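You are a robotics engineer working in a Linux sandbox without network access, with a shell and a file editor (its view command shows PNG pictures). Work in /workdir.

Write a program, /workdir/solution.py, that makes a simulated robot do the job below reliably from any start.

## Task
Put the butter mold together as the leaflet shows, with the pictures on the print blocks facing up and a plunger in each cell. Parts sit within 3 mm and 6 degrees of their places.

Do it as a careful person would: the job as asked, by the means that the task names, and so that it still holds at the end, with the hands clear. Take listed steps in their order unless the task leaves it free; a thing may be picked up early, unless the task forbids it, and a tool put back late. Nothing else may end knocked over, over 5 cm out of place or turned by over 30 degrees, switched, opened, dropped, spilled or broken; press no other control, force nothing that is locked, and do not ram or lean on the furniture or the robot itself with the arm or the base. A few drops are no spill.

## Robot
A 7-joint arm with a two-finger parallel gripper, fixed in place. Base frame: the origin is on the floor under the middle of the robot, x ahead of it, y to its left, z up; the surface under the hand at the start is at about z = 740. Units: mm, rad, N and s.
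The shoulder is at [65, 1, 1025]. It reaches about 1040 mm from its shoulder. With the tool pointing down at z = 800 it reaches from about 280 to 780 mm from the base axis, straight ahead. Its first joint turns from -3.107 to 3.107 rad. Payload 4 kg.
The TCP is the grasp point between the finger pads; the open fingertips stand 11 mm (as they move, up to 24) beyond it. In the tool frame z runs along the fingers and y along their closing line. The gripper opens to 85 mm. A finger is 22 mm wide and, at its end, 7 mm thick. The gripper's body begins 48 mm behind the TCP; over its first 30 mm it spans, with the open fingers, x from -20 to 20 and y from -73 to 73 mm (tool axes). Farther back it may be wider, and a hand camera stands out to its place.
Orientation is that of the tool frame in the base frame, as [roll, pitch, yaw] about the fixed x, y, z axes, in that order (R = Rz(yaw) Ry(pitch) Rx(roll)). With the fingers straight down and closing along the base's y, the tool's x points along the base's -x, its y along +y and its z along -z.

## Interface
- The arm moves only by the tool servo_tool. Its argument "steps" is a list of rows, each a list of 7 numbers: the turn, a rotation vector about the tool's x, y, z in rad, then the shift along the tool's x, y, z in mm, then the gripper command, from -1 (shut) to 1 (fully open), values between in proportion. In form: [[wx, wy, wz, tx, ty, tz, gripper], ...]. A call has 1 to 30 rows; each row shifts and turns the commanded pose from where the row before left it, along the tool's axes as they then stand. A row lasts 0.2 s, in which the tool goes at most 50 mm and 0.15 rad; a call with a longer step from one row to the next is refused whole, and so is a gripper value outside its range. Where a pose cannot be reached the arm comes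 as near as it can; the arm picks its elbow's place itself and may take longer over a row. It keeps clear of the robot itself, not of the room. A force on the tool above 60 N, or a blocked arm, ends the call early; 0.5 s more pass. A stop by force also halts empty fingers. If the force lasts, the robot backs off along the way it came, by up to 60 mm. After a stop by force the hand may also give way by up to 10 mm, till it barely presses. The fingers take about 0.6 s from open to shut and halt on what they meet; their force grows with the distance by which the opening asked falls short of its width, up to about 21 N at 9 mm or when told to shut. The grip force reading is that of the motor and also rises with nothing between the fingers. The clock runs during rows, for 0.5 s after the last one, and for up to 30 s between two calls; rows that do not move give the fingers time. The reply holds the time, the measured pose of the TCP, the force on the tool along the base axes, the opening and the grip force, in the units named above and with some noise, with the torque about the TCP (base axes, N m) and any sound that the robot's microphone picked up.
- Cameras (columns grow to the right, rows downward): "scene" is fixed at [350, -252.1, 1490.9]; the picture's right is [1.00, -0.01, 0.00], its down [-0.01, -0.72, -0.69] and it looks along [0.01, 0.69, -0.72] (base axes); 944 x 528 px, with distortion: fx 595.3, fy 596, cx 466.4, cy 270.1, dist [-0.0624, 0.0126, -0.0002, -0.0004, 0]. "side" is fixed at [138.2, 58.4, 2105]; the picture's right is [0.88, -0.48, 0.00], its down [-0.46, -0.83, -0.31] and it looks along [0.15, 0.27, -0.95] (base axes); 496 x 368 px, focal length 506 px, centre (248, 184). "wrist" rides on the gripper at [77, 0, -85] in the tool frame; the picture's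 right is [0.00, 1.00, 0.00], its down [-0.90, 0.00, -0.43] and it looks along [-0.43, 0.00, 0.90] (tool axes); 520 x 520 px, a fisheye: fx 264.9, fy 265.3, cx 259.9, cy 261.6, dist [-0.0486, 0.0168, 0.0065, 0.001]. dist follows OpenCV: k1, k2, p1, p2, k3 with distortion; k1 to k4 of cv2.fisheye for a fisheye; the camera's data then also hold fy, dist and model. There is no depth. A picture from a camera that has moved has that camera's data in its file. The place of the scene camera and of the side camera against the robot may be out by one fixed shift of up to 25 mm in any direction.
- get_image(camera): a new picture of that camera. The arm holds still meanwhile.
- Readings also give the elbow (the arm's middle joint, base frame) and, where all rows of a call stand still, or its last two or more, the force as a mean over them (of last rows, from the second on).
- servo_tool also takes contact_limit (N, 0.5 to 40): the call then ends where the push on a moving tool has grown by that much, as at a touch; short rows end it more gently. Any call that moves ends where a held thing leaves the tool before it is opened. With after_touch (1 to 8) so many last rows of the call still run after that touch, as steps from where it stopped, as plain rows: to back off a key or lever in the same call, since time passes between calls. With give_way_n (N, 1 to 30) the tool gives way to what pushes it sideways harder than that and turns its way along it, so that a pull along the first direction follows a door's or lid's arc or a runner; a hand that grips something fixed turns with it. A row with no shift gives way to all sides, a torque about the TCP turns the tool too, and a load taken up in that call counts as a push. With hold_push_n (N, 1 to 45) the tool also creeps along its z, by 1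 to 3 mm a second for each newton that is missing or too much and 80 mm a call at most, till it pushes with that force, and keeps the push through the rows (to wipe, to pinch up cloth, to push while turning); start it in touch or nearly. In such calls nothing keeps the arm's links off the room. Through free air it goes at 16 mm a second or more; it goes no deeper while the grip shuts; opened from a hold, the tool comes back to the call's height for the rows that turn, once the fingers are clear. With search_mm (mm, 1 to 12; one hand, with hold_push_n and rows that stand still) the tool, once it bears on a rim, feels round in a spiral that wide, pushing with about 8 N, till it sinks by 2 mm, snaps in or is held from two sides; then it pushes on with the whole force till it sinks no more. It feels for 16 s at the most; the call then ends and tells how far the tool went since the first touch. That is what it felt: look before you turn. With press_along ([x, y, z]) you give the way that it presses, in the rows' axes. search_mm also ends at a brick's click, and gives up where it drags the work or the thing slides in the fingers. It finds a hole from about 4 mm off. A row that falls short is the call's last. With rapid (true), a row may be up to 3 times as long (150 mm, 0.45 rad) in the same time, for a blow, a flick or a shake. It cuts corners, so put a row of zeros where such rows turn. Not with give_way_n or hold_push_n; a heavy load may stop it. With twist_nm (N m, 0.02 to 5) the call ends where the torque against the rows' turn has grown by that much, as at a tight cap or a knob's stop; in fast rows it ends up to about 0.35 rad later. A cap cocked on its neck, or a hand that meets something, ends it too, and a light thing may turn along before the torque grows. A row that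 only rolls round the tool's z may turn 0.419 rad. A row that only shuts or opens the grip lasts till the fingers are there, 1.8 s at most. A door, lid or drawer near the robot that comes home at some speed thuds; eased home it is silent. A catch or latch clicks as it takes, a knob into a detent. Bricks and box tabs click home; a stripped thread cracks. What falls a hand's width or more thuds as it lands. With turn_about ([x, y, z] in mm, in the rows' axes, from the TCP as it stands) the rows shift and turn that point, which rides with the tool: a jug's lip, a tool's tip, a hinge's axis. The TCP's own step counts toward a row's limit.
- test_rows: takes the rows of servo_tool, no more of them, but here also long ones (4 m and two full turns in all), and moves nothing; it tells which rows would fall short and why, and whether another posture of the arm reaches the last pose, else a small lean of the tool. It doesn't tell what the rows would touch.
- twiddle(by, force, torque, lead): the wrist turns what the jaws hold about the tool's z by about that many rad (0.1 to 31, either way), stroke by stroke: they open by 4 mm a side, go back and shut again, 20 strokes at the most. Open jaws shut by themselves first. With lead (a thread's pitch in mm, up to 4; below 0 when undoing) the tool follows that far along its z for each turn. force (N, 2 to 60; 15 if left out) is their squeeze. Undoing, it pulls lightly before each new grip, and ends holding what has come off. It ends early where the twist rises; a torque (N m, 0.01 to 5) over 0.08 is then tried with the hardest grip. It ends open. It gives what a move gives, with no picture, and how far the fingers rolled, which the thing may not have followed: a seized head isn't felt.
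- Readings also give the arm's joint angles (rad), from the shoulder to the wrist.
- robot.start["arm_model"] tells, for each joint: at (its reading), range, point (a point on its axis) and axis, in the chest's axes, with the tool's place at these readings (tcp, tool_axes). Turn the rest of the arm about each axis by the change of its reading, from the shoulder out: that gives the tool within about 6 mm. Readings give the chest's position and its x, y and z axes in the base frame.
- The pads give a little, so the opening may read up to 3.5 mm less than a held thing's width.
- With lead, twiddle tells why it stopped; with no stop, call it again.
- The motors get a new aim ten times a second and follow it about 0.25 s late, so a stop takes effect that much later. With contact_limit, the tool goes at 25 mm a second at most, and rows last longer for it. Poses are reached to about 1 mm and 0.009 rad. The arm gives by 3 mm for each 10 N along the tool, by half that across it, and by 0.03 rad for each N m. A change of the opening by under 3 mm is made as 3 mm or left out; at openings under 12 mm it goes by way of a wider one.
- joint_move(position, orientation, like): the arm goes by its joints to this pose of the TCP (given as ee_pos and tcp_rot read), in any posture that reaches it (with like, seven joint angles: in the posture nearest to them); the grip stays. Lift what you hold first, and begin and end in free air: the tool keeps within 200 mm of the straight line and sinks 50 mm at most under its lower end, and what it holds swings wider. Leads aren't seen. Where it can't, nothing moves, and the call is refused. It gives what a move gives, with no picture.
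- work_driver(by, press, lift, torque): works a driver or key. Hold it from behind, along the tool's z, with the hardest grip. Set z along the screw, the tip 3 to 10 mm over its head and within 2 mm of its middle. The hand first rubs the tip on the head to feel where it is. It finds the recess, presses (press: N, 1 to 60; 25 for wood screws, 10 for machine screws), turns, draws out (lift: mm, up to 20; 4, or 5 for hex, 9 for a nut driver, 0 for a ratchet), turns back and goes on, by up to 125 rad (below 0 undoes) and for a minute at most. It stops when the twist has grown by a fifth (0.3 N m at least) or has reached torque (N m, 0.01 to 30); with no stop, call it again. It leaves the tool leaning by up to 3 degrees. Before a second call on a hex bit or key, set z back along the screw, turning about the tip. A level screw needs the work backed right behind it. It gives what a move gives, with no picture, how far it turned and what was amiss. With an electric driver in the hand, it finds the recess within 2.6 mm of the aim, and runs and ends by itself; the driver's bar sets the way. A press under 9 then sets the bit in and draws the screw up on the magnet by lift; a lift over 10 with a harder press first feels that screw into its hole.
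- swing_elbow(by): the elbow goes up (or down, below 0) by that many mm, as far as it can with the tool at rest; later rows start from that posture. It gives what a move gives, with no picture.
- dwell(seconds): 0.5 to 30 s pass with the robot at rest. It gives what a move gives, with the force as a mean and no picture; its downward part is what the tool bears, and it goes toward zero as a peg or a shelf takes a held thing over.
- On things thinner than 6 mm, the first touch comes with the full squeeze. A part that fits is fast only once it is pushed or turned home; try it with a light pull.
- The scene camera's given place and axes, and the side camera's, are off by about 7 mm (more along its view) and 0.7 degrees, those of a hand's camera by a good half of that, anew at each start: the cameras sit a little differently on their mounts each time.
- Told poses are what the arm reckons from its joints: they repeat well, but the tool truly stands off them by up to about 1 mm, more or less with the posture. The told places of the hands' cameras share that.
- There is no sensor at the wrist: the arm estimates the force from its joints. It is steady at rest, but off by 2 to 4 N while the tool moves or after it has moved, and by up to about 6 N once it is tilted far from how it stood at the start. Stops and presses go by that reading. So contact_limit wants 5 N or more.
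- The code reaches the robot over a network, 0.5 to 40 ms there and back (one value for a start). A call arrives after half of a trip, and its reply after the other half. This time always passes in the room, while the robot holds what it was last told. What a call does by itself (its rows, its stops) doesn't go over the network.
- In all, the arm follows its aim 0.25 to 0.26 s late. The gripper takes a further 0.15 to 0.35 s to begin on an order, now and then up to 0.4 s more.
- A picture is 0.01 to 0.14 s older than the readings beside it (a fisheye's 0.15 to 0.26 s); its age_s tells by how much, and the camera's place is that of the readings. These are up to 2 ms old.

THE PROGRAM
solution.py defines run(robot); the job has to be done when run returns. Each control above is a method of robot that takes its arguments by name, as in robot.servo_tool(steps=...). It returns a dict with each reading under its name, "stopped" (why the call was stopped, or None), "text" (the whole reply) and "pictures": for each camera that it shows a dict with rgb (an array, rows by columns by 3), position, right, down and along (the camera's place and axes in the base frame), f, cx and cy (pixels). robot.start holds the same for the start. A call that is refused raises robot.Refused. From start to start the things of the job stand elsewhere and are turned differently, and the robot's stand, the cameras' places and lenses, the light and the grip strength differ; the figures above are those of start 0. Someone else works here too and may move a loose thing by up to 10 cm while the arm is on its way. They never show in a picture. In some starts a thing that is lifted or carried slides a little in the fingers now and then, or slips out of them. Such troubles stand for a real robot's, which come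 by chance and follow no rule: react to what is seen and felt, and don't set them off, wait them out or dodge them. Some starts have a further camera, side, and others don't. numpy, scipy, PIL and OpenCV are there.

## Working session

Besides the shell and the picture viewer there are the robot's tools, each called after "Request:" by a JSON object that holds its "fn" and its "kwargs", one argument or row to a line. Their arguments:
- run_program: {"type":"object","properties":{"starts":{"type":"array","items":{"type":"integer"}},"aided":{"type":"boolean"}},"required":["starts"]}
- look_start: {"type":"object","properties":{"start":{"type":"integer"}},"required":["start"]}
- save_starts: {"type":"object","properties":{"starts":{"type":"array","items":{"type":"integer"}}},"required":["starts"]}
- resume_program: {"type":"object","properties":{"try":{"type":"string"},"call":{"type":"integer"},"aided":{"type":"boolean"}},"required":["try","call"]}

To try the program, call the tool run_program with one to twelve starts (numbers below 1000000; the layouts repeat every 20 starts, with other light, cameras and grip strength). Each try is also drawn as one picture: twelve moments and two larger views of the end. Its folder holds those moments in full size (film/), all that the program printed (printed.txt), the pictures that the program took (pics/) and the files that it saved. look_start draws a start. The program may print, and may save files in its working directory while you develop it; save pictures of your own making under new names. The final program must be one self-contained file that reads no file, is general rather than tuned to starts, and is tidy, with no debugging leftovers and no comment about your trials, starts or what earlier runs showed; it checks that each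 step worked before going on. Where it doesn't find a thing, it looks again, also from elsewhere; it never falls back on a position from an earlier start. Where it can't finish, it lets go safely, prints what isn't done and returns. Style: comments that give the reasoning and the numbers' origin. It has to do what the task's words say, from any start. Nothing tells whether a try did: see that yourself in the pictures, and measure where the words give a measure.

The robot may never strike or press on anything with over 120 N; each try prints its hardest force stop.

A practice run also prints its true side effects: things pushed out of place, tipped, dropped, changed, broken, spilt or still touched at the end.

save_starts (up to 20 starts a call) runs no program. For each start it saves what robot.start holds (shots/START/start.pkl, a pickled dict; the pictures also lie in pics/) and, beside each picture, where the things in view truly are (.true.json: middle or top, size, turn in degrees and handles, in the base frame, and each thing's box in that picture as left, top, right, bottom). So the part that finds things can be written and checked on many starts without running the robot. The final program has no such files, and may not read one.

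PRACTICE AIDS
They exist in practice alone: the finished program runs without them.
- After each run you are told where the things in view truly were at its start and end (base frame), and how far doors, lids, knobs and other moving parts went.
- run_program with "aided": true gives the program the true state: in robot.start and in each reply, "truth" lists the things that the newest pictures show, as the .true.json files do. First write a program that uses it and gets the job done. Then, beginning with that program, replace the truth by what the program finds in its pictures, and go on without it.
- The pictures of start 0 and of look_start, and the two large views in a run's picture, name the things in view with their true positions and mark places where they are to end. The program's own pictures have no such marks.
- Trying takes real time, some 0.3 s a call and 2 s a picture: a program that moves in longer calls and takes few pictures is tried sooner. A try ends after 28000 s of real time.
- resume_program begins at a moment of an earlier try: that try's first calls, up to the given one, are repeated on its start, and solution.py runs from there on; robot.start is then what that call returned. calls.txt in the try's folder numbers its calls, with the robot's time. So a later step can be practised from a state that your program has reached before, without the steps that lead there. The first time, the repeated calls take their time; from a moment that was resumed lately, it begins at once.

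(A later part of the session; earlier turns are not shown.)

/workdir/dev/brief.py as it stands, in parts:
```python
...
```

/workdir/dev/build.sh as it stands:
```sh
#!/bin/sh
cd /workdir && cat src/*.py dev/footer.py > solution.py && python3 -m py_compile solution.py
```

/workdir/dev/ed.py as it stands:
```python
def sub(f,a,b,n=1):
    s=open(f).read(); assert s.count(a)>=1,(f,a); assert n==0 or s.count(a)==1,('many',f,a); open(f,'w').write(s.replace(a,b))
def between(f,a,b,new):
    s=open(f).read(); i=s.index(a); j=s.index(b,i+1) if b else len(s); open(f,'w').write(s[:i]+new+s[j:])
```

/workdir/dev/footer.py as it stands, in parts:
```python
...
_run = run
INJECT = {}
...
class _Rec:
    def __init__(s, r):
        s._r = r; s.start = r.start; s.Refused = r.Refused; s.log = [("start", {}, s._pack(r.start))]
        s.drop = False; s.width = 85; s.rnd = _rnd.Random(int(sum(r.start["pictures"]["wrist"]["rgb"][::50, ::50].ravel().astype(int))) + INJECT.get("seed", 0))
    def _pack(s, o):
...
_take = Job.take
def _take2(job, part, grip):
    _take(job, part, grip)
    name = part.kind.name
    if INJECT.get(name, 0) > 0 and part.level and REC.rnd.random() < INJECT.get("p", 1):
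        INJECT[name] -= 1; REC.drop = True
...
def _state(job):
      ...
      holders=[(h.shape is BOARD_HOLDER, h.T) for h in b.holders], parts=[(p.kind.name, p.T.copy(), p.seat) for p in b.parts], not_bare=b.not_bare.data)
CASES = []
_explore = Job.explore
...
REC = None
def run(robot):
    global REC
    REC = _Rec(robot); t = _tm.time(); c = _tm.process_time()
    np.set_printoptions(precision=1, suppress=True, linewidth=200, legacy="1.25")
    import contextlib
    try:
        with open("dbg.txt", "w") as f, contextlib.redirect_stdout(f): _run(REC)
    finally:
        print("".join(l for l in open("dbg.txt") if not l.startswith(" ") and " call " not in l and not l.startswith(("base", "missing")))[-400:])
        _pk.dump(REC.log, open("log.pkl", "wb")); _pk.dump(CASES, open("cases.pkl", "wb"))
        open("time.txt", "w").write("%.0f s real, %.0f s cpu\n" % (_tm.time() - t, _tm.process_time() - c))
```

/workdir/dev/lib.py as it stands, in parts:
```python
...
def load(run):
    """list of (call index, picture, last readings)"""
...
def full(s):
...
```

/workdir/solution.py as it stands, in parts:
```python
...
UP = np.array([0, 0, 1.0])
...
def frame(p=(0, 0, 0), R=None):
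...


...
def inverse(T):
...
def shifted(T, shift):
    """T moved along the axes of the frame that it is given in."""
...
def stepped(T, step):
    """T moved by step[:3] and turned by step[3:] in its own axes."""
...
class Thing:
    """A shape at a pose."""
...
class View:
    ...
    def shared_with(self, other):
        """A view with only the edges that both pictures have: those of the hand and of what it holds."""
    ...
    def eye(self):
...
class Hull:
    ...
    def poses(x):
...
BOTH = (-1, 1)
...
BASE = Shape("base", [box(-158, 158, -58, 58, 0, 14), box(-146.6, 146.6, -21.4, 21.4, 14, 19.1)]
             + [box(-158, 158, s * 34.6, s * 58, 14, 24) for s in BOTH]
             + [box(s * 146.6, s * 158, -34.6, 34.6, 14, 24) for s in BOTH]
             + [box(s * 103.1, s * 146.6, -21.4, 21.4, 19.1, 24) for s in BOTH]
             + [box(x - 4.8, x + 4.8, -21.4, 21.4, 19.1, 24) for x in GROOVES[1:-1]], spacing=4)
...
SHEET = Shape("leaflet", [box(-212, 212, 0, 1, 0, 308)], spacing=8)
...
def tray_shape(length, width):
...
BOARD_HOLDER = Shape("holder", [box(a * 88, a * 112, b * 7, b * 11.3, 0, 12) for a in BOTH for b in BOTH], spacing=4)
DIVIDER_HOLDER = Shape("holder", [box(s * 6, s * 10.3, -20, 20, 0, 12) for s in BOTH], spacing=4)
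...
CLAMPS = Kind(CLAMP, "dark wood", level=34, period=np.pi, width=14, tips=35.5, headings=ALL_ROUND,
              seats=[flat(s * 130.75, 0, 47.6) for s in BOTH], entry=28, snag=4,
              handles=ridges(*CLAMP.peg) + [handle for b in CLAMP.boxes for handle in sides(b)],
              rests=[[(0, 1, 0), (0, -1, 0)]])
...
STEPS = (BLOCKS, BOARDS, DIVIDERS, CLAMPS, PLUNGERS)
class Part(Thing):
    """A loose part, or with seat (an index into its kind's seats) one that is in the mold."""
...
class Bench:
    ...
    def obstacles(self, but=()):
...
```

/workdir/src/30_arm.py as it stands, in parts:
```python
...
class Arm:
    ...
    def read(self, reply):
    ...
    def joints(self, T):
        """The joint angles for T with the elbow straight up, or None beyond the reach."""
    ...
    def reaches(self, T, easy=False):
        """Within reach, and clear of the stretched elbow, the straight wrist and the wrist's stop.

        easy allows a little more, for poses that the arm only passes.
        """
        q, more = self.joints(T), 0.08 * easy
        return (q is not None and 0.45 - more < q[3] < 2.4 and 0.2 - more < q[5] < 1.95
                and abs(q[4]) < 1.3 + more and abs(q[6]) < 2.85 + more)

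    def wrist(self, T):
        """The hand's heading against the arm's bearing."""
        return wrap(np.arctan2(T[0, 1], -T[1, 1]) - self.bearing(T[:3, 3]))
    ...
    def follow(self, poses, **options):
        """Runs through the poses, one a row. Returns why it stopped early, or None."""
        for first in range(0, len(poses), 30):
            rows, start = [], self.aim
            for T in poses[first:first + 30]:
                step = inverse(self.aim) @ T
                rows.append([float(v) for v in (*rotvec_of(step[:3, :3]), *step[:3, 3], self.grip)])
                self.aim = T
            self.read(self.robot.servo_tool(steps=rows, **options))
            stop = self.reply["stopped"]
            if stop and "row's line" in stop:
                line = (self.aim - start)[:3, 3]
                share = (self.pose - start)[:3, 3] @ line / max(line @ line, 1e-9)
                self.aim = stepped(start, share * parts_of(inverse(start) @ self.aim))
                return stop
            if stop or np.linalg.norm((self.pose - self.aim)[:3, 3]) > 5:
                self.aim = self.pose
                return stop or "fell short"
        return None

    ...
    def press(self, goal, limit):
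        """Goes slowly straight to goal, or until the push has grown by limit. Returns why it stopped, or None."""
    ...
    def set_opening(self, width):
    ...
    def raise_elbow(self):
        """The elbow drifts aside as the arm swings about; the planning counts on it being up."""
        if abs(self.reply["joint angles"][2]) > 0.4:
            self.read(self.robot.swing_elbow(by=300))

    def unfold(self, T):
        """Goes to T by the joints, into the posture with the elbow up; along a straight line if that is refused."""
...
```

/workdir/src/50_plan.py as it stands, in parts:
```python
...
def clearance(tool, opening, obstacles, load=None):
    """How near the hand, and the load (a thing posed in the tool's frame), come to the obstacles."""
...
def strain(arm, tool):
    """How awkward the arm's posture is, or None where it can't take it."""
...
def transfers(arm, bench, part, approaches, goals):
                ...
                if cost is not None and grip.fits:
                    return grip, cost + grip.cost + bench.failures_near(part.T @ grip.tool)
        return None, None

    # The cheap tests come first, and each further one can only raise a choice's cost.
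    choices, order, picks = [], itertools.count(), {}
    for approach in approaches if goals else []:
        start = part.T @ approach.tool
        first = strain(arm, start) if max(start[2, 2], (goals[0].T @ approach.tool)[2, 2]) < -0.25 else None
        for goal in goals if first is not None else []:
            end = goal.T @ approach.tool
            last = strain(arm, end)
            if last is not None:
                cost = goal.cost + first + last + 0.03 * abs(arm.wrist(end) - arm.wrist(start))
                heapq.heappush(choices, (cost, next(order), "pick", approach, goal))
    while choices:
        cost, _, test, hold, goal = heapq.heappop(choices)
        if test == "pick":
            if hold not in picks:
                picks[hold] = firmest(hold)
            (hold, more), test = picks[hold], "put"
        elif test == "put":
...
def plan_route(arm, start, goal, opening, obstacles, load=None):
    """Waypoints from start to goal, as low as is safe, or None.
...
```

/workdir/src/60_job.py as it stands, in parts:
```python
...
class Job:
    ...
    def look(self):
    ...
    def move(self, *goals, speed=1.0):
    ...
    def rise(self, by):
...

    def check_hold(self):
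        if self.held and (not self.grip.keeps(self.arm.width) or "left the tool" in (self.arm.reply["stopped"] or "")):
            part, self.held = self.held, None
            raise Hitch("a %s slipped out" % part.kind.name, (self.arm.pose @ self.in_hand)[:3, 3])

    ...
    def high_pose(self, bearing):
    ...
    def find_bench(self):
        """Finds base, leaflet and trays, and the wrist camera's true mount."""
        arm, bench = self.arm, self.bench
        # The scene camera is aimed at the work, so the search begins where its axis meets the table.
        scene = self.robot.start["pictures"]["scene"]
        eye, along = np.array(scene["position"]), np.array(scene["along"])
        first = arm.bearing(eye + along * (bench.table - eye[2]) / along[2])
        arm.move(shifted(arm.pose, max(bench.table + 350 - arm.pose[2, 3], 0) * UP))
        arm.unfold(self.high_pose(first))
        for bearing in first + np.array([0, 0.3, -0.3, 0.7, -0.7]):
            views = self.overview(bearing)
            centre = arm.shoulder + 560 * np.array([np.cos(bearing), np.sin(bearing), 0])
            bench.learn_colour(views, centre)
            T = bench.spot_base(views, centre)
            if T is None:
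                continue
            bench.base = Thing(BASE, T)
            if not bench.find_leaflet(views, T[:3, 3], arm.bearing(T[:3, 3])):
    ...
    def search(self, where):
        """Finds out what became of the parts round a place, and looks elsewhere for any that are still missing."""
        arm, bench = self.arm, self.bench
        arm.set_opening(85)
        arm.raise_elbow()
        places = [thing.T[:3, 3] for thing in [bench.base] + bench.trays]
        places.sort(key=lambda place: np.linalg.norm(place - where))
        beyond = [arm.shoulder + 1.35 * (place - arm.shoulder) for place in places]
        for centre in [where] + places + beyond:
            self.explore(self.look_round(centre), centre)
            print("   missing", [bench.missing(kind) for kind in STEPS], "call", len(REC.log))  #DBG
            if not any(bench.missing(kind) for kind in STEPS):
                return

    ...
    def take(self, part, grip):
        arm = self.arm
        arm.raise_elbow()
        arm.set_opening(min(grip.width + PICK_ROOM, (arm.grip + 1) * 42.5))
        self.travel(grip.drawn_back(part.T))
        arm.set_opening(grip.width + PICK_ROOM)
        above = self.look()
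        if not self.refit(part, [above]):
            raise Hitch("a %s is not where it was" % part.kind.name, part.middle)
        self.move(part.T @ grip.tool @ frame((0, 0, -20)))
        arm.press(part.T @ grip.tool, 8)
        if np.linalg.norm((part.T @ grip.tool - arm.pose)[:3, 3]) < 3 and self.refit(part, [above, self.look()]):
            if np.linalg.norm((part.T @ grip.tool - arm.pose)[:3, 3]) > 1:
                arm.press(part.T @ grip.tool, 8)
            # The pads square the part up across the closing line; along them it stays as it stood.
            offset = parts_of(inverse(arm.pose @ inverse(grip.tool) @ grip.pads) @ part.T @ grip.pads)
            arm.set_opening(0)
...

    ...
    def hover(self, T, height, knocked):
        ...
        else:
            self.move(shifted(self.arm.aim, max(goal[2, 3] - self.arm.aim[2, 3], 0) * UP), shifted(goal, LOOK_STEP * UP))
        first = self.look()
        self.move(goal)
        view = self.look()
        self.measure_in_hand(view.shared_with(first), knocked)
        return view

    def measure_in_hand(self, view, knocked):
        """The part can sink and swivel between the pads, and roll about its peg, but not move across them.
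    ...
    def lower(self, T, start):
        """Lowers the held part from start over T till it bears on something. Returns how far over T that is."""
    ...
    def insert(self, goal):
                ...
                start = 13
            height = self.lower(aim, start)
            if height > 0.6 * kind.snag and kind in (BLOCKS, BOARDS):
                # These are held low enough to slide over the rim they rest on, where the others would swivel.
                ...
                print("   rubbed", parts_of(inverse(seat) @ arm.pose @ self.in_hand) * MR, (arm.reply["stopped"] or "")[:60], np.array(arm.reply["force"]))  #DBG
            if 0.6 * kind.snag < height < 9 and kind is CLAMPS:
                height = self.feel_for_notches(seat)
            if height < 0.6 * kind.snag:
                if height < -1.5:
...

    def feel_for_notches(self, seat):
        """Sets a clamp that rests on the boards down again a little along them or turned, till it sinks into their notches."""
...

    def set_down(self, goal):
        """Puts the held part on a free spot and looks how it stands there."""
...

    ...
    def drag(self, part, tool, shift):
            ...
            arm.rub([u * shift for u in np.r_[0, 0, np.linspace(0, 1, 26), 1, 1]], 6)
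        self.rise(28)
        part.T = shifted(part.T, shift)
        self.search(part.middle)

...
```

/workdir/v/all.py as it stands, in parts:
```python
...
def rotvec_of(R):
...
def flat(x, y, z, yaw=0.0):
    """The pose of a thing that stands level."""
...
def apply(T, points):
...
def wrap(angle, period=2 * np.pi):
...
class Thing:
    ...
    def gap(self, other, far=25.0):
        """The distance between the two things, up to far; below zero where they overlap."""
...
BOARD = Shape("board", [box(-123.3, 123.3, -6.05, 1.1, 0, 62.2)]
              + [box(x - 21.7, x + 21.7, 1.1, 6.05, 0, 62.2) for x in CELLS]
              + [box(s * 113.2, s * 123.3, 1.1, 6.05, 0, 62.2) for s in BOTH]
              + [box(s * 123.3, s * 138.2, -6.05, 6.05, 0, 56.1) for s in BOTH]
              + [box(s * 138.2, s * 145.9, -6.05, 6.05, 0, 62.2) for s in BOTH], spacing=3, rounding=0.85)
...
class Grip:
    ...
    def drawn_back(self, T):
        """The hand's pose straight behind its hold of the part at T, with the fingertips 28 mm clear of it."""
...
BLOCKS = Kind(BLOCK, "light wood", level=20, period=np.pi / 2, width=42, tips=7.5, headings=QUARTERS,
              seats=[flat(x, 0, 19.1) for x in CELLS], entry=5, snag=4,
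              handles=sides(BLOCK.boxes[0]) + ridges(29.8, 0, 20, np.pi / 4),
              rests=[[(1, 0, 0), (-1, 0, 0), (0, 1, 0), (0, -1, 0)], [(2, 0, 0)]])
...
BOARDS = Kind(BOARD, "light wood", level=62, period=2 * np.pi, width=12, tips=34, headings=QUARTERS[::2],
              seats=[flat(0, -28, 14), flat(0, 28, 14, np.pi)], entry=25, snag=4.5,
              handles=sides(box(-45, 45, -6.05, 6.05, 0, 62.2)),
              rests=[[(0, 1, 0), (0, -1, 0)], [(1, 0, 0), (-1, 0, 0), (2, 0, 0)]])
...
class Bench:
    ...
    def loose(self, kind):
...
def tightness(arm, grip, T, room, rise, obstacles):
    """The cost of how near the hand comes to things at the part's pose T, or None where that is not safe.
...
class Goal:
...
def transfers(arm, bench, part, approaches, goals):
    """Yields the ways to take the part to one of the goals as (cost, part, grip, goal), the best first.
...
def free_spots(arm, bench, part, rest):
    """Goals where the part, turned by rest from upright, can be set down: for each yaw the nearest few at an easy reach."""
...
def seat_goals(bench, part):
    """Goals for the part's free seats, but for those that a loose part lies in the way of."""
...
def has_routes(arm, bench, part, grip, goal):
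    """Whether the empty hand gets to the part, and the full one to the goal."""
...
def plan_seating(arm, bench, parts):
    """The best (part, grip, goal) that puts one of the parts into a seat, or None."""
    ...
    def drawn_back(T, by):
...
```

```bash
cd /workdir && cat > /tmp/e.py <<'E'
exec(open('/workdir/dev/ed.py').read())
sub('src/30_arm.py','''        """Within reach, and clear of the stretched elbow, the straight wrist and the wrist's stop.

        easy allows a little more, for poses that the arm only passes.
        """
        q, more = self.joints(T), 0.08 * easy
        return (q is not None and 0.45 - more < q[3] < 2.4 and 0.2 - more < q[5] < 1.95
                and abs(q[4]) < 1.3 + more and abs(q[6]) < 2.85 + more)
''','''        """Within reach, and clear of the stretched elbow, the straight wrist and the wrist's stop.

        The wrist also keeps away from the first joint's axis, near which the shoulder can flip over.
        easy allows a little more, for poses that the arm only passes.
        """
        q, more = self.joints(T), 0.08 * easy
        return (q is not None and 0.45 - more < q[3] < 2.4 and 0.2 - more < q[5] < 1.95
                and abs(q[4]) < 1.3 + more and abs(q[6]) < 2.85 + more
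                and np.linalg.norm((T[:3, 3] - self.hand * T[:3, 2] - self.shoulder)[:2]) > 240 * (1 - more))
''')
sub('src/30_arm.py','''        """The elbow drifts aside as the arm swings about; the planning counts on it being up."""
        if abs(self.reply["joint angles"][2]) > 0.4:
            self.read(self.robot.swing_elbow(by=300))
''','''        """The elbow drifts aside as the hand turns. Returns whether the arm is back in the posture that plans count on."""
        if abs(self.reply["joint angles"][2]) > 0.4:
            self.read(self.robot.swing_elbow(by=300))
        planned = self.joints(self.pose)
        return planned is None or np.abs(planned - self.reply["joint angles"]).max() < 1.5
''')
sub('src/60_job.py','''    def check_hold(self):''','''    def straighten(self):
        """Brings the empty arm into the posture with the elbow up, by its joints over the leaflet's top if need be."""
        arm = self.arm
        if not arm.raise_elbow():
            high = self.high_pose(arm.bearing(arm.pose[:3, 3]))
            arm.move(*plan_route(arm, arm.aim, high, arm.width, self.bench.obstacles()) or [])
            if arm.pose[2, 3] > high[2, 3] - 20:
                arm.unfold(high)

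    def check_hold(self):''')
sub('src/60_job.py','''        arm.set_opening(85)
        arm.raise_elbow()
''','''        arm.set_opening(85)
        self.straighten()
''')
sub('src/60_job.py','''        arm = self.arm
        arm.raise_elbow()
''','''        arm = self.arm
        self.straighten()
''',0)
sub('src/60_job.py','''        self.rise(28)
        part.T''','''        arm.move(shifted(arm.aim, 35 * UP), speed=0.5)
        part.T''')
sub('src/60_job.py','''            height = self.lower(aim, start)
            if height > 0.6''','''            if kind is CLAMPS:
                aim, start = self.hook_in(aim, attempt) or (aim, start)
            height = self.lower(aim, start)
            if height > 0.6''')
sub('src/60_job.py','''            if 0.6 * kind.snag < height < 9 and kind is CLAMPS:
                height = self.feel_for_notches(seat)
''','')
between('src/60_job.py','    def feel_for_notches','    def set_down','''    def hook_in(self, seat, attempt):
        """Dips one edge of a clamp's bar into the boards' notches, moves it up to their walls and levels the clamp.

        The notches are 6 mm deep, under a millimetre wider than the bar and have no lead-in; their walls
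        line the clamp and both boards up. Returns the aim and the height from there on, or None.
        """
        def pose(side, along, height, tilt):
            edge = frame((7 * side, 0, 22.5))
            return stepped(seat @ edge, (along * side, 0, height, 0, tilt * side, 0)) @ inverse(edge) @ inverse(self.in_hand)

        ways = []
        for side in BOTH:
            way = [pose(side, *step) for step in ((-2, 12, 0.25), (-2, 4.3, 0.25), (1.5, 4.3, 0.25), (1.5, 3, 0))]
            room = min(clearance(T, self.arm.width, self.bench.obstacles()) for T in way)
            if room > 0.5 and all(self.arm.reaches(T, easy=True) for T in way):
                ways.append((-room, side, way))
        if not ways:
            return None
        _, side, way = sorted(ways)[attempt // 2 % len(ways)]
        self.move(shifted(seat @ inverse(self.in_hand), (CLAMPS.entry + 3) * UP))
        if self.arm.press(shifted(seat @ inverse(self.in_hand), 13 * UP), 8):
            return None
        self.move(*way, speed=0.5)
        print("   hook", side, np.array(self.arm.reply["force"]), [round(w[0], 1) for w in ways])  #DBG
        return stepped(seat, (0.7 * side, 0, 0, 0, 0, 0)), 2.5

''')
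sub('src/60_job.py','''        first = arm.bearing(eye + along * (bench.table - eye[2]) / along[2])''','''        ahead = arm.bearing(eye + along * (bench.table - eye[2]) / along[2])''')
sub('src/60_job.py','''        arm.unfold(self.high_pose(first))
        for bearing in first + ''','''        arm.unfold(self.high_pose(ahead))
        for bearing in ahead + ''')
sub('src/60_job.py','''        first = self.look()
        self.move(goal)
        view = self.look()
        self.measure_in_hand(view.shared_with(first), knocked)''','''        higher = self.look()
        self.move(goal)
        view = self.look()
        self.measure_in_hand(view.shared_with(higher), knocked)''')
sub('src/30_arm.py','''        for first in range(0, len(poses), 30):
            rows, start = [], self.aim
            for T in poses[first:first + 30]:''','''        for done in range(0, len(poses), 30):
            rows, start = [], self.aim
            for T in poses[done:done + 30]:''')
sub('src/50_plan.py','''        first = strain(arm, start) if max(start[2, 2], (goals[0].T @ approach.tool)[2, 2]) < -0.25 else None
        for goal in goals if first is not None else []:
            end = goal.T @ approach.tool
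            last = strain(arm, end)
            if last is not None:
                cost = goal.cost + first + last +''','''        to_take = strain(arm, start) if max(start[2, 2], (goals[0].T @ approach.tool)[2, 2]) < -0.25 else None
        for goal in goals if to_take is not None else []:
            end = goal.T @ approach.tool
            to_put = strain(arm, end)
            if to_put is not None:
                cost = goal.cost + to_take + to_put +''')
sub('dev/footer.py','''CASES = []''','''CASES = []; STATES = []
def _saver(name):
    f = getattr(Job, name)
    def g(job, *a):
        if not job.held:
            c = _state(job); c.update(time=job.arm.reply["time"], aim=job.arm.aim, grip=job.arm.grip, what=name, arg=a[0] if name == "search" else None, checked=[p.checked for p in job.bench.parts], failures=list(job.bench.failures), start={k: REC.start[k] for k in ("arm_model", "chest position")})
            STATES.append(c)
        return f(job, *a)
    setattr(Job, name, g)
for _n in ("advance", "inspect", "search"): _saver(_n)
def _resume(rec):
    import glob
    c = [c for f in sorted(glob.glob("/workdir/runs/*/states.pkl")) for c in _pk.load(open(f, "rb")) if abs(c["time"] - rec.start["time"]) < 0.35 and np.linalg.norm(c["aim"][:3, 3] - rec.start["ee_pos"]) < 3]
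    print("resume from", len(c)); c = c[0]
    rec.start = {**c["start"], **rec.start}; job = Job(rec); b = job.bench; job.mount = c["mount"]; job.arm.aim = c["aim"]; job.arm.grip = c["grip"]
    b.table = c["table"]; b.colour = c["colour"]; b.base = Thing(BASE, c["base"]); b.leaflet = Thing(SHEET, c["leaflet"]); b.failures = c["failures"]
    b.trays = [Thing(tray_shape(*z), T) for T, z in c["trays"]]; b.holders = [Thing(BOARD_HOLDER if k else DIVIDER_HOLDER, T) for k, T in c["holders"]]; b.not_bare = cKDTree(c["not_bare"])
    for (n, T, seat), ch in zip(c["parts"], c["checked"]):
        p = Part({k.name: k for k in STEPS}[n], T); p.seat = seat; p.checked = ch; b.parts.append(p)
    job.find_bench = lambda: None
    job.find_all_parts = lambda: job.search(c["arg"]) if c["what"] == "search" else None
    globals()["Job"] = lambda robot: job
''')
sub('dev/footer.py','''contextlib.redirect_stdout(f): _run(REC)''','''contextlib.redirect_stdout(f):
            if "arm_model" not in robot.start or robot.start["time"] > 1: _resume(REC)
            _run(REC)''')
sub('dev/footer.py','''_pk.dump(CASES, open("cases.pkl", "wb"))''','''_pk.dump(CASES, open("cases.pkl", "wb")); _pk.dump(STATES, open("states.pkl", "wb"))''')
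sub('dev/footer.py','''_rnd.Random(int(sum(r.start["pictures"]["wrist"]["rgb"][::50, ::50].ravel().astype(int))) + INJECT.get("seed", 0))''','''_rnd.Random(int(1000 * sum(r.start["joint angles"]) + sum(r.start["ee_pos"])) + INJECT.get("seed", 0))''')
sub('dev/footer.py','''def _take2(job, part, grip):
''','''def _take2(job, part, grip):
    if part.kind.name == INJECT.get("until"): raise SystemExit
''')
sub('dev/footer.py','''            _run(REC)''','''            try: _run(REC)
            except SystemExit: pass''')
E
python3 /tmp/e.py && cat > dev/exp_unfold.py <<'E'

import pickle
def run(robot):
    np.set_printoptions(precision=2,suppress=True)
    s0=pickle.load(open('/workdir/shots/5/start.pkl','rb'))
    class R:
        start={**s0,**robot.start}; servo_tool=staticmethod(robot.servo_tool); Refused=robot.Refused; swing_elbow=staticmethod(robot.swing_elbow)
        @staticmethod
        def joint_move(**k):
            try: return robot.joint_move(**k)
            except robot.Refused as e: print(e); raise
    job=Job(R); job.arm.grip=1.0
    job.straighten(); print(job.arm.reply['joint angles'],job.arm.joints(job.arm.pose),job.arm.reply['stopped'])
E
cat src/*.py dev/exp_unfold.py > solution.py
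```

```text
(no output)
```

Request:
{"fn": "resume_program", "kwargs": {
  "try": "016_start25",
  "call": 122
}}

```text
start 25: the program ran to its end; ended at 285 s after 3 calls; force stops 0; side effects: none; picture: runs/023_start25/film.png
truly, at the start (base frame, mm): marble mold base middle [523.0, -68.0, 752.0], turned 83.0 degrees; print block middle [363.0, -315.0, 754.0], turned -90.0 degrees; print block middle [433.0, -315.0, 754.0], turned -90.0 degrees; print block middle [503.0, -315.0, 754.0], turned -90.0 degrees; print block middle [756.0, -389.0, 750.0], turned 162.0 degrees; grooved side board middle [483.0, 337.0, 775.0], turned -3.0 degrees; grooved side board middle [479.0, 277.0, 775.0], turned -3.0 degrees; mold divider middle [365.0, 204.0, 777.0], turned -3.0 degrees; mold divider middle [420.0, 201.0, 777.0], turned -3.0 degrees; mold divider middle [474.0, 197.0, 777.0], turned -3.0 degrees; mold divider middle [529.0, 194.0, 777.0], turned -3.0 degrees; mold divider middle [584.0, 191.0, 777.0], turned -3.0 degrees; mold clamp middle [486.0, -496.0, 771.0], turned -89.0 degrees; mold clamp middle [533.0, -465.0, 771.0], turned -90.0 degrees; butter plunger middle [363.0, -393.0, 780.0], turned -90.0 degrees; butter plunger middle [433.0, -393.0, 780.0], turned -90.0 degrees
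truly, at the end (base frame, mm): marble mold base middle [523.0, -68.0, 752.0], turned 83.0 degrees; print block middle [532.0, 13.0, 769.0], turned -7.0 degrees; print block middle [521.0, -94.0, 769.0], turned -97.0 degrees; print block middle [514.0, -149.0, 769.0], turned -96.0 degrees; print block middle [364.0, -208.0, 750.0], turned -158.0 degrees; grooved side board middle [483.0, 337.0, 775.0], turned -3.0 degrees; grooved side board middle [479.0, 277.0, 775.0], turned -3.0 degrees; mold divider middle [365.0, 204.0, 777.0], turned -3.0 degrees; mold divider middle [420.0, 201.0, 777.0], turned -3.0 degrees; mold divider middle [474.0, 197.0, 777.0], turned -3.0 degrees; mold divider middle [529.0, 194.0, 777.0], turned -3.0 degrees; mold divider middle [584.0, 191.0, 777.0], turned -3.0 degrees; mold clamp middle [486.0, -496.0, 771.0], turned -89.0 degrees; mold clamp middle [533.0, -465.0, 771.0], turned -90.0 degrees; butter plunger middle [363.0, -393.0, 780.0], turned -90.0 degrees; butter plunger middle [433.0, -393.0, 780.0], turned -90.0 degrees
[-0.913, 0.045, -0.161, 1.733, 0.003, 1.016, 0.003] [-0.75  0.04  0.    1.74 -0.01  1.02  0.01] None
```

```bash
cd /workdir && sh dev/build.sh && export OMP_NUM_THREADS=1 OPENBLAS_NUM_THREADS=1 && cat > /tmp/tb.py <<'E'
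exec(open('/workdir/dev/lib.py').read())
import time
for s in (3,7):
    b,arm=full(s); arm.aim=Job.high_pose(type('x',(),{'arm':arm,'bench':b}),arm.bearing(b.base.T[:3,3]))
    for i,p in enumerate(b.loose(BLOCKS)): p.seat=i; p.T=b.base.T@BLOCKS.seats[i]
    part=b.loose(BOARDS)[0]
    l=lambda T: round(float(np.arccos(min(1,-T[2,2]))),2)
    for st,stage in enumerate(BOARDS.rests):
        for rest in stage:
            t=time.time(); G=free_spots(arm,b,part,rest); print(s,st,rotvec_of(rest),len(G),'%.1fs'%(time.time()-t))
    flatG=free_spots(arm,b,part,BOARDS.rests[2][0]); endG=free_spots(arm,b,part,BOARDS.rests[1][0]); upG=free_spots(arm,b,part,BOARDS.rests[0][0])
    for g in flatG[::5]:
        part.T=g.T; t=time.time(); w=next(transfers(arm,b,part,BOARDS.approaches,endG),None)
        print('flat>end',w and (round(w[0],2),w[2].width,l(part.T@w[2].tool),l(w[3].T@w[2].tool),bool(has_routes(arm,b,*w[1:]))),'%.1fs'%(time.time()-t))
    for g in endG[::12]:
        part.T=g.T; t=time.time(); w=next(transfers(arm,b,part,BOARDS.grips+BOARDS.approaches,upG),None)
        print('end>up',w and (round(w[0],2),w[2].width,l(part.T@w[2].tool),l(w[3].T@w[2].tool),bool(has_routes(arm,b,*w[1:]))),'%.1fs'%(time.time()-t))
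E
python3 /tmp/tb.py
```

```text
3 0 [0. 0. 0.] 4 1.2s
3 1 [0.   1.57 0.  ] 64 1.2s
3 1 [-0.   -1.57 -0.  ] 64 1.2s
3 2 [1.57 0.   0.  ] 0 1.4s
3 2 [-1.57 -0.   -0.  ] 1 1.5s
3 2 [3.14 0.   0.  ] 4 1.4s
end>up None 0.0s
end>up None 0.0s
end>up None 4.5s
end>up None 0.0s
end>up None 0.0s
end>up None 1.5s
7 0 [0. 0. 0.] 7 1.5s
7 1 [0.   1.57 0.  ] 64 1.4s
7 1 [-0.   -1.57 -0.  ] 64 1.4s
7 2 [1.57 0.   0.  ] 0 1.4s
7 2 [-1.57 -0.   -0.  ] 2 1.4s
7 2 [3.14 0.   0.  ] 4 1.4s
end>up None 0.0s
end>up None 0.0s
end>up None 1.8s
end>up None 0.0s
end>up None 0.0s
end>up (1.82, 12, 0.97, 0.6, True) 2.2s
```

```bash
cd /workdir && export OMP_NUM_THREADS=1 OPENBLAS_NUM_THREADS=1 && cat > /tmp/tb.py <<'E'
exec(open('/workdir/dev/lib.py').read())
import time
rng=np.random.default_rng(0)
for s in (3,7):
    b,arm=full(s); arm.aim=Job.high_pose(type('x',(),{'arm':arm,'bench':b}),arm.bearing(b.base.T[:3,3]))
    for i,p in enumerate(b.loose(BLOCKS)): p.seat=i; p.T=b.base.T@BLOCKS.seats[i]
    part=b.loose(BOARDS)[0]; T0=part.T
    l=lambda T: round(float(np.arccos(min(1,-T[2,2]))*np.sign(T[2,0])),2)
    endG=free_spots(arm,b,part,BOARDS.rests[1][0])
    out=[]
    for g in endG[::4]:
        part.T=g.T; w=plan_seating(arm,b,[part]); out.append(w and (l(part.T@w[1].tool),l(w[2].T@w[1].tool)))
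    print('end>seat',out)
    for n in range(5):
        sh=BOARD; rest=BOARDS.rests[2][n%2]; mid=sh.bounds[0].mean(0); o=apply(frame(R=rest),sh.skin-mid)
        for tries in range(30000):
            u=rng.random(); xy=(T0[:2,3]*u+b.base.T[:2,3]*(1-u))+rng.normal(0,50,2); yaw=rng.uniform(0,6.28)
            T=flat(*xy,b.table+12-o[:,2].min(),yaw)@frame(-rest@mid,rest)
            if min(Thing(sh,shifted(T,1.0*UP)).gap(x) for x in b.obstacles(but=[part]))>0.5: break
        part.T=T; t=time.time(); w=next(transfers(arm,b,part,BOARDS.approaches,endG),None)
        print('flat>end r%.0f'%np.linalg.norm(xy-arm.shoulder[:2]),'yaw',round(wrap(yaw-arm.bearing(xy),np.pi),2),w and (round(w[0],2),w[2].width,l(part.T@w[2].tool),l(w[3].T@w[2].tool),bool(has_routes(arm,b,*w[1:]))),'%.1fs'%(time.time()-t))
E
python3 /tmp/tb.py
```

```text
end>seat [None, None, None, None, None, None, None, (1.27, -0.3), None, None, None, None, None, None, (1.27, -0.3), None]
flat>end r570 yaw -0.22 (2.53, 62.2, -0.26, 1.31, True) 2.3s
flat>end r483 yaw -0.06 None 0.0s
flat>end r484 yaw -0.49 (1.54, 62.2, -0.52, 1.05, True) 2.5s
flat>end r552 yaw -0.52 (1.57, 62.2, -0.52, 1.05, True) 1.8s
flat>end r465 yaw -0.23 (2.34, 62.2, -0.26, 1.31, True) 3.7s
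end>seat [None, None, None, None, None, None, None, (1.27, -0.3), (-1.27, 0.3), None, None, None, None, None, (-1.27, 0.3), None]
flat>end r599 yaw 0.11 (2.0, 62.2, 0.26, -1.31, True) 0.5s
flat>end r538 yaw -0.64 (1.66, 62.2, -0.52, 1.05, True) 1.7s
flat>end r586 yaw 0.12 (2.02, 62.2, 0.26, -1.31, True) 0.6s
flat>end r575 yaw -0.03 (2.0, 62.2, -0.26, 1.31, True) 0.3s
flat>end r573 yaw -0.2 (2.0, 62.2, -0.26, 1.31, True) 0.4s
```

```bash
cd /workdir && grep -l "slipped\|left the tool\|lost" runs/0{08,09,10,11,12,13,14,16}*/{dbg,printed}.txt 2>/dev/null | head -20; grep -h "slipped\|left the tool" runs/0{08,09,10,11,12,13,14,16}*/{dbg,printed}.txt 2>/dev/null| cut -c1-150 | head -20; ls runs | tr '\n' ' ' | cut -c1-1500
```

```text
runs/008_start4/dbg.txt
runs/009_start0/dbg.txt
runs/011_start9/dbg.txt
   travel stop: stopped in row 4: the held thing left the tool; the commanded pose is now the measured one [0.531, 0.742, -0.387, 1.328, 0.281, 1.121,
   travel stop: stopped in row 8: the held thing left the tool; the commanded pose is now the measured one [0.487, 0.951, -0.897, 1.587, 0.838, 1.026,
   travel stop: stopped in row 4: the held thing left the tool; the commanded pose is now the measured one [0.661, 0.637, 0.056, 1.738, -0.068, 0.782,
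002_start0 003_start0 004_start0 005_start0 005_start12 005_start5 006_start1 006_start10 006_start11 006_start2 006_start3 006_start4 006_start6 006_start7 006_start8 006_start9 007_start0 007_start12 007_start13 007_start14 007_start15 007_start16 007_start17 007_start18 007_start19 007_start5 008_start4 009_start0 009_start1 009_start2 009_start3 010_start2 011_start0 011_start1 011_start10 011_start3 011_start4 011_start6 011_start8 011_start9 012_start0 013_start0 014_start13 014_start18 014_start5 014_start6 015_start20 015_start21 015_start23 015_start24 015_start28 015_start29 016_start25 016_start26 016_start38 016_start40 017_start38 018_start38 019_start40 020_start26 021_start38 022_start26 023_start25 
```

```bash
cd /workdir && for r in 008_start4 009_start0 011_start9; do echo $r; grep -n "^[a-z]* to \|left the tool" runs/$r/dbg.txt | grep -B1 "left the tool" | cut -c1-110; done; grep -c "" runs/011*/dbg.txt; grep -h "slid" <(python3 dev/brief.py 014; python3 dev/brief.py 016) | tr '|' '\n' | grep slid | cut -c1-100
```

```text
008_start4
43:board to 1 lean 0 heading 0.0 t 210.9 call 105
48:   travel stop: stopped in row 4: the held thing left the tool; the commanded pose is now the measured one 
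009_start0
23:block to 2 lean 0 heading 1.57 t 154.8 call 70
28:   travel stop: stopped in row 8: the held thing left the tool; the commanded pose is now the measured one 
011_start9
16:block to 1 lean 0 heading 4.71 t 144.6 call 58
21:   travel stop: stopped in row 4: the held thing left the tool; the commanded pose is now the measured one 
runs/011_start0/dbg.txt:141
runs/011_start1/dbg.txt:232
runs/011_start10/dbg.txt:258
runs/011_start3/dbg.txt:224
runs/011_start4/dbg.txt:214
runs/011_start6/dbg.txt:195
runs/011_start8/dbg.txt:223
runs/011_start9/dbg.txt:237
 div2@257 slid(-0.8,1.2,-20) 
 cla1@299L0.03 stop6 slid(0.0,-0.4,53) 
 bloN@90L0.79 [Hitch: there is no safe way for the hand] slid(1.0,-0.1,62) 
 boa1@136 slid(-0.0,-2.8,-0) 
 div2@199 slid(-0.0,-5.4,1) 
 cla1@262L0.45 slid(-0.2,-3.5,1) 
 cla0@309 slid(0.2,-1.7,-1) stop5 stop5 stop5 stop5 stop5 stop5 
 cla1@277L0.03 stop7 stop6 stop6 stop6 stop6 stop6 stop6 slid(-0.0,-0.8,97) 
 cla0@287 stop6 stop5 stop6 stop5 stop6 stop5 stop6 slid(0.5,0.2,119) 
```

```bash
cd /workdir && cat dev/t_hull.py | head -30; cat dev/exp_drop.py; ls v | head -40
```

```text
exec(open('/workdir/dev/lib.py').read())
import time
VERBOSE=len(sys.argv)>2
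ims=[]
r=RUNS015[int(sys.argv[1])]; C=cases_of(r); V=views_of(r,C[0]['mount'])
# a bench that is carried on from case to case, without what the run's own finder added
added=[]; prev=None; kept=[]
for n,c in enumerate(C[:8]):
    b=bench_from(c); views=[V[i] for i in c['views']]
    if prev is None: first=[p for p in c['parts'] if b.leaflet and Thing(KINDS[p[0]].shape,p[1]).gap(b.obstacles()[-1])>0]
    b.parts=[p for p in b.parts if any(np.linalg.norm((p.T-q[1])[:3,3])<3 and q[0]==p.kind.name for q in first)]
    for p in kept:
        if b.missing(p.kind)>0: b.parts.append(p)
    prev=c; t=time.time(); print('case',n,[b.missing(k) for k in STEPS])
    b.forget_moved(views,c['centre']); before=list(b.parts); b.find_fallen(views,c['centre']); new=[p for p in b.parts if p not in before]; kept=[p for p in kept if p in b.parts]+new
    print('   left',[b.missing(k) for k in STEPS],round(time.time()-t))
    for v in (views[3],views[0]):
        im=draw(v,[(p.shape,p.T) for p in new],[p for p in b.screens() if p not in new],k=2) if new else cv2.resize(v.rgb[:,:,::-1],None,fx=2,fy=2)
        q=v.project(np.r_[c['centre'][:2],760] if not new else apply(new[0].T,new[0].shape.bounds[0].mean(0)))*2
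        ims.append(cv2.getRectSubPix(im,(400,400),tuple(q)))
sheet(ims,4,f'/workdir/v/h{sys.argv[1]}.png')

INJECT.update(block=9, board=9, divider=9, clamp=9, plunger=9)
def _run(robot):
    job = Job(robot); job.find_bench(); job.find_all_parts(); bench = job.bench
    for kind in (BLOCKS, DIVIDERS, PLUNGERS, CLAMPS, BOARDS, DIVIDERS, PLUNGERS, BLOCKS):
        try:
            job.advance(kind)
        except Unfinished as e:
            print(e)
        except Hitch as h:
            print("Hitch:", h)
            try:
                job.rise(30); job.arm.set_opening(85); job.arm.raise_elbow()
                job.explore(job.look_round(h.where), h.where)
                print("   missing", [bench.missing(kind) for kind in STEPS], "call", len(REC.log))
            except Hitch as h: print("Hitch:", h)
a.py
all.py
bench0.pkl
bench1.pkl
cal.pkl
cal0.pkl
cal1.pkl
cases_011_start0.pkl
cases_011_start1.pkl
cases_011_start10.pkl
cases_011_start3.pkl
cases_011_start4.pkl
cases_011_start6.pkl
cases_011_start8.pkl
cases_011_start9.pkl
e0.png
e1.png
e2.png
e3.png
h0.png
h0.txt
h1.png
h1.txt
h2.png
h2.txt
h3.png
h3.txt
h4.png
h4.txt
h5.png
h5.txt
l0.png
l10.png
l15.png
l5.png
leaf0.png
m008.pkl
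o0
o1
p0.txt
```

```bash
cd /workdir && grep -h "fallen" v/h?.txt | sed 's/  */ /g' | sort | cut -c1-100 | awk '{print}' | head -50
```

```text
 fallen block [ 549.06 -110.55 763.05] [-0.01 0. 1. ] 0.84 False None
 fallen block [ 551.81 -111.58 763.19] [-0.02 0. 1. ] 0.85 False None
 fallen block [311.64 345.34 738.59] [-0. 0. 1.] 0.88 True None
 fallen block [311.75 345.35 738.59] [ 0. -0. 1.] 0.88 True None
 fallen block [400.02 458.82 761.14] [-0. -1. 0.] 0.92 False None
 fallen block [400.18 458.89 760.91] [-0. 1. -0.] 0.89 False None
 fallen block [405.37 397.24 757.87] [ 0.01 -0. 1. ] 0.82 False None
 fallen block [486.45 412.67 757.34] [-0.01 -0. 1. ] 0.77 False None
 fallen block [487. 412.74 757.81] [0.02 0. 1. ] 0.86 False None
 fallen block [569.81 342.51 760.74] [-0.11 -0.02 0.99] 0.87 False None
 fallen board [160.23 609.45 756.02] [-0. 1. 0.01] 0.96 False None
 fallen board [211.95 564.68 757.2 ] [ 0. 1. -0.02] 0.92 False None
 fallen board [243.09 530.7 743.35] [-0. 0. 1.] 0.93 True None
 fallen board [472.62 275.17 743.62] [0. 0. 1.] 0.88 True None
 fallen clamp [ 542.7 -217.44 756.59] [ 0.99 -0.05 -0.12] 0.78 False None
 fallen clamp [258.8 549.29 763.63] [-0.01 -0. 1. ] 0.86 False None
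 fallen clamp [535.88 366.94 763.46] [ 0. -0.01 1. ] 0.85 False None
 fallen clamp [542.75 343.99 751.3 ] [0.96 0.03 0.26] 0.81 False None
 fallen clamp [566.44 212.61 750.06] [-1. -0. 0.01] 0.86 False None
 fallen clamp [640.91 386.87 746.3 ] [ 1. -0. -0.] 0.95 False None
 fallen clamp [654.25 302.49 738.59] [0. 0. 1.] 0.87 True None
 fallen clamp [664.44 47.19 743.35] [-0. 0. 1.] 0.84 True None
 fallen divider [ 75.99 643.71 769.79] [-0. 1. 0.01] 0.76 False None
 fallen divider [131.48 528.39 744.45] [ 1. -0.01 0.01] 0.86 False None
 fallen divider [131.66 528.26 744.4 ] [1. 0. 0.01] 0.92 False None
 fallen divider [170.15 473.96 744.87] [-1. 0.01 0.01] 0.89 False None
 fallen divider [197.77 690.24 743.38] [-0. 0. 1.] 0.85 True None
 fallen divider [210.2 464.14 767.39] [ 1. -0.01 0. ] 0.85 False None
 fallen divider [231.06 646.47 744.2 ] [ 0.15 -0. 0.99] 0.8 False None
 fallen divider [231.35 647.48 743.28] [-0.14 -0. 0.99] 0.71 False None
 fallen divider [257.74 504.13 745.59] [ 0.99 -0.06 0.15] 0.83 False None
 fallen divider [258.02 362.11 766.4 ] [-0.01 -1. 0. ] 0.87 False None
 fallen divider [261.02 696.84 743.66] [-0. -0. 1.] 0.79 True None
 fallen divider [390.75 359.73 744.19] [ 1. -0.01 0.01] 0.9 False None
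 fallen divider [405.69 13.95 743.82] [1. 0. 0.01] 0.91 False None
 fallen divider [446.14 295.64 763.09] [ 0.99 -0.01 0.14] 0.79 False None
 fallen divider [462.96 -38.43 744.23] [1. 0.01 0.01] 0.88 False None
 fallen divider [506.24 528.81 744.1 ] [1. 0. 0.01] 0.9 False None
 fallen divider [530. 232.13 743.62] [-0. 0. 1.] 0.76 True None
 fallen plunger [ 591.65 -144.13 763.53] [0. 0. 1.] 0.83 False None
 fallen plunger [226.07 263.07 763.31] [ 0.02 0.98 -0.22] 0.85 False None
 fallen plunger [364.11 505.79 763.71] [-0. -0. 1.] 0.89 False None
 fallen plunger [379.29 430.1 762.81] [0. 0.01 1. ] 0.84 False None
 fallen plunger [469.42 325.4 762.49] [ 0.99 -0. -0.14] 0.87 False None
 fallen plunger [473.5 188.38 754.57] [-0.55 -0.01 0.84] 0.78 False None
 fallen plunger [494.77 370.19 783.98] [0.65 0.62 0.45] 0.8 False None
 fallen plunger [515.68 162.51 743.44] [ 0. -0. 1.] 0.8 True None
 fallen plunger [516.56 390.75 772.66] [-0.46 0.01 0.89] 0.79 False None
 fallen plunger [526. 411.6 772.08] [-0. -0.46 0.89] 0.79 False None
 fallen plunger [532.66 413.05 771.05] [0. 0.38 0.92] 0.82 False None
```

```bash
cd /workdir && export OMP_NUM_THREADS=1 OPENBLAS_NUM_THREADS=1 && cat > /tmp/tb.py <<'E'
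exec(open('/workdir/dev/lib.py').read())
import time
for s in (3,):
    b,arm=full(s); arm.aim=Job.high_pose(type('x',(),{'arm':arm,'bench':b}),arm.bearing(b.base.T[:3,3]))
    for i,p in enumerate(b.loose(BLOCKS)): p.seat=i; p.T=b.base.T@BLOCKS.seats[i]
    part=b.loose(BOARDS)[0]; T0=part.T
    l=lambda T: round(float(np.arccos(min(1,-T[2,2]))*np.sign(T[2,0])),2)
    endG=free_spots(arm,b,part,BOARDS.rests[1][0]); obs=b.obstacles(but=[part])
    for g in BOARDS.grips:
        if abs(l(g.tool))>0.5: print([ (strain(arm,G.T@g.tool), arm.joints(G.T@g.tool)) for G in seat_goals(b,part)])
    for G in endG[::4]:
        for g in BOARDS.grips:
            h=G.T@g.tool
            if l(g.tool)>0.5 and h[2,2]<-0.25: print('r%.0f'%np.linalg.norm(G.T[:2,3]-arm.shoulder[:2]),l(h),arm.joints(h),arm.reaches(h),arm.reaches(g.drawn_back(G.T)),np.linalg.norm((g.drawn_back(G.T)-h)[:3,3]).round(),tightness(arm,g,G.T,12,20,obs))
E
python3 /tmp/tb.py
```

```text
[(None, array([ 0.67,  0.62,  0.  ,  2.18,  2.56,  0.29, -2.81])), (None, array([ 0.61,  1.31,  0.  ,  0.47, -0.13,  1.95,  2.91]))]
[(None, array([ 0.53,  1.26,  0.  ,  0.57, -0.08,  1.9 ,  3.  ])), (None, array([ 0.82,  0.64,  0.  ,  2.12,  2.19,  0.29, -2.58]))]
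r499 -0.97 [ 0.61  1.37  0.    0.33 -0.63  2.21 -0.78] False False 133.0 None
r490 -0.97 None False False 133.0 None
r486 -0.97 None False False 133.0 None
r487 -0.97 None False False 133.0 None
r492 -0.97 None False False 133.0 None
r502 -0.97 [1.28 1.27 0.   0.56 0.63 2.06 0.76] False False 133.0 None
r513 -0.97 [1.4  1.03 0.   1.12 0.75 1.65 0.76] True False 133.0 None
r525 -0.97 [1.48 0.85 0.   1.57 0.95 1.31 0.71] True True 133.0 0.0
r536 -0.97 [1.51 0.7  0.   1.97 1.32 1.02 0.56] False True 133.0 0.0
r544 -0.97 [1.42 0.6  0.   2.32 1.96 0.87 0.26] False False 133.0 None
r547 -0.97 [1.1  0.56 0.   2.54 2.82 0.93 0.02] False False 133.0 None
r547 -0.97 [ 0.64  0.57  0.    2.5  -2.57  0.9  -0.05] False False 133.0 None
r542 -0.97 [ 0.39  0.62  0.    2.23 -1.75  0.89 -0.35] False True 133.0 None
r533 -0.97 [ 0.34  0.74  0.    1.86 -1.2   1.09 -0.62] True True 133.0 0.0
r522 -0.97 [ 0.39  0.9   0.    1.45 -0.88  1.4  -0.73] True True 133.0 0.0
r510 -0.97 [ 0.49  1.09  0.    0.98 -0.7   1.76 -0.76] True False 133.0 None
```

```bash
cd /workdir && sh dev/build.sh
```

```text
(no output)
```

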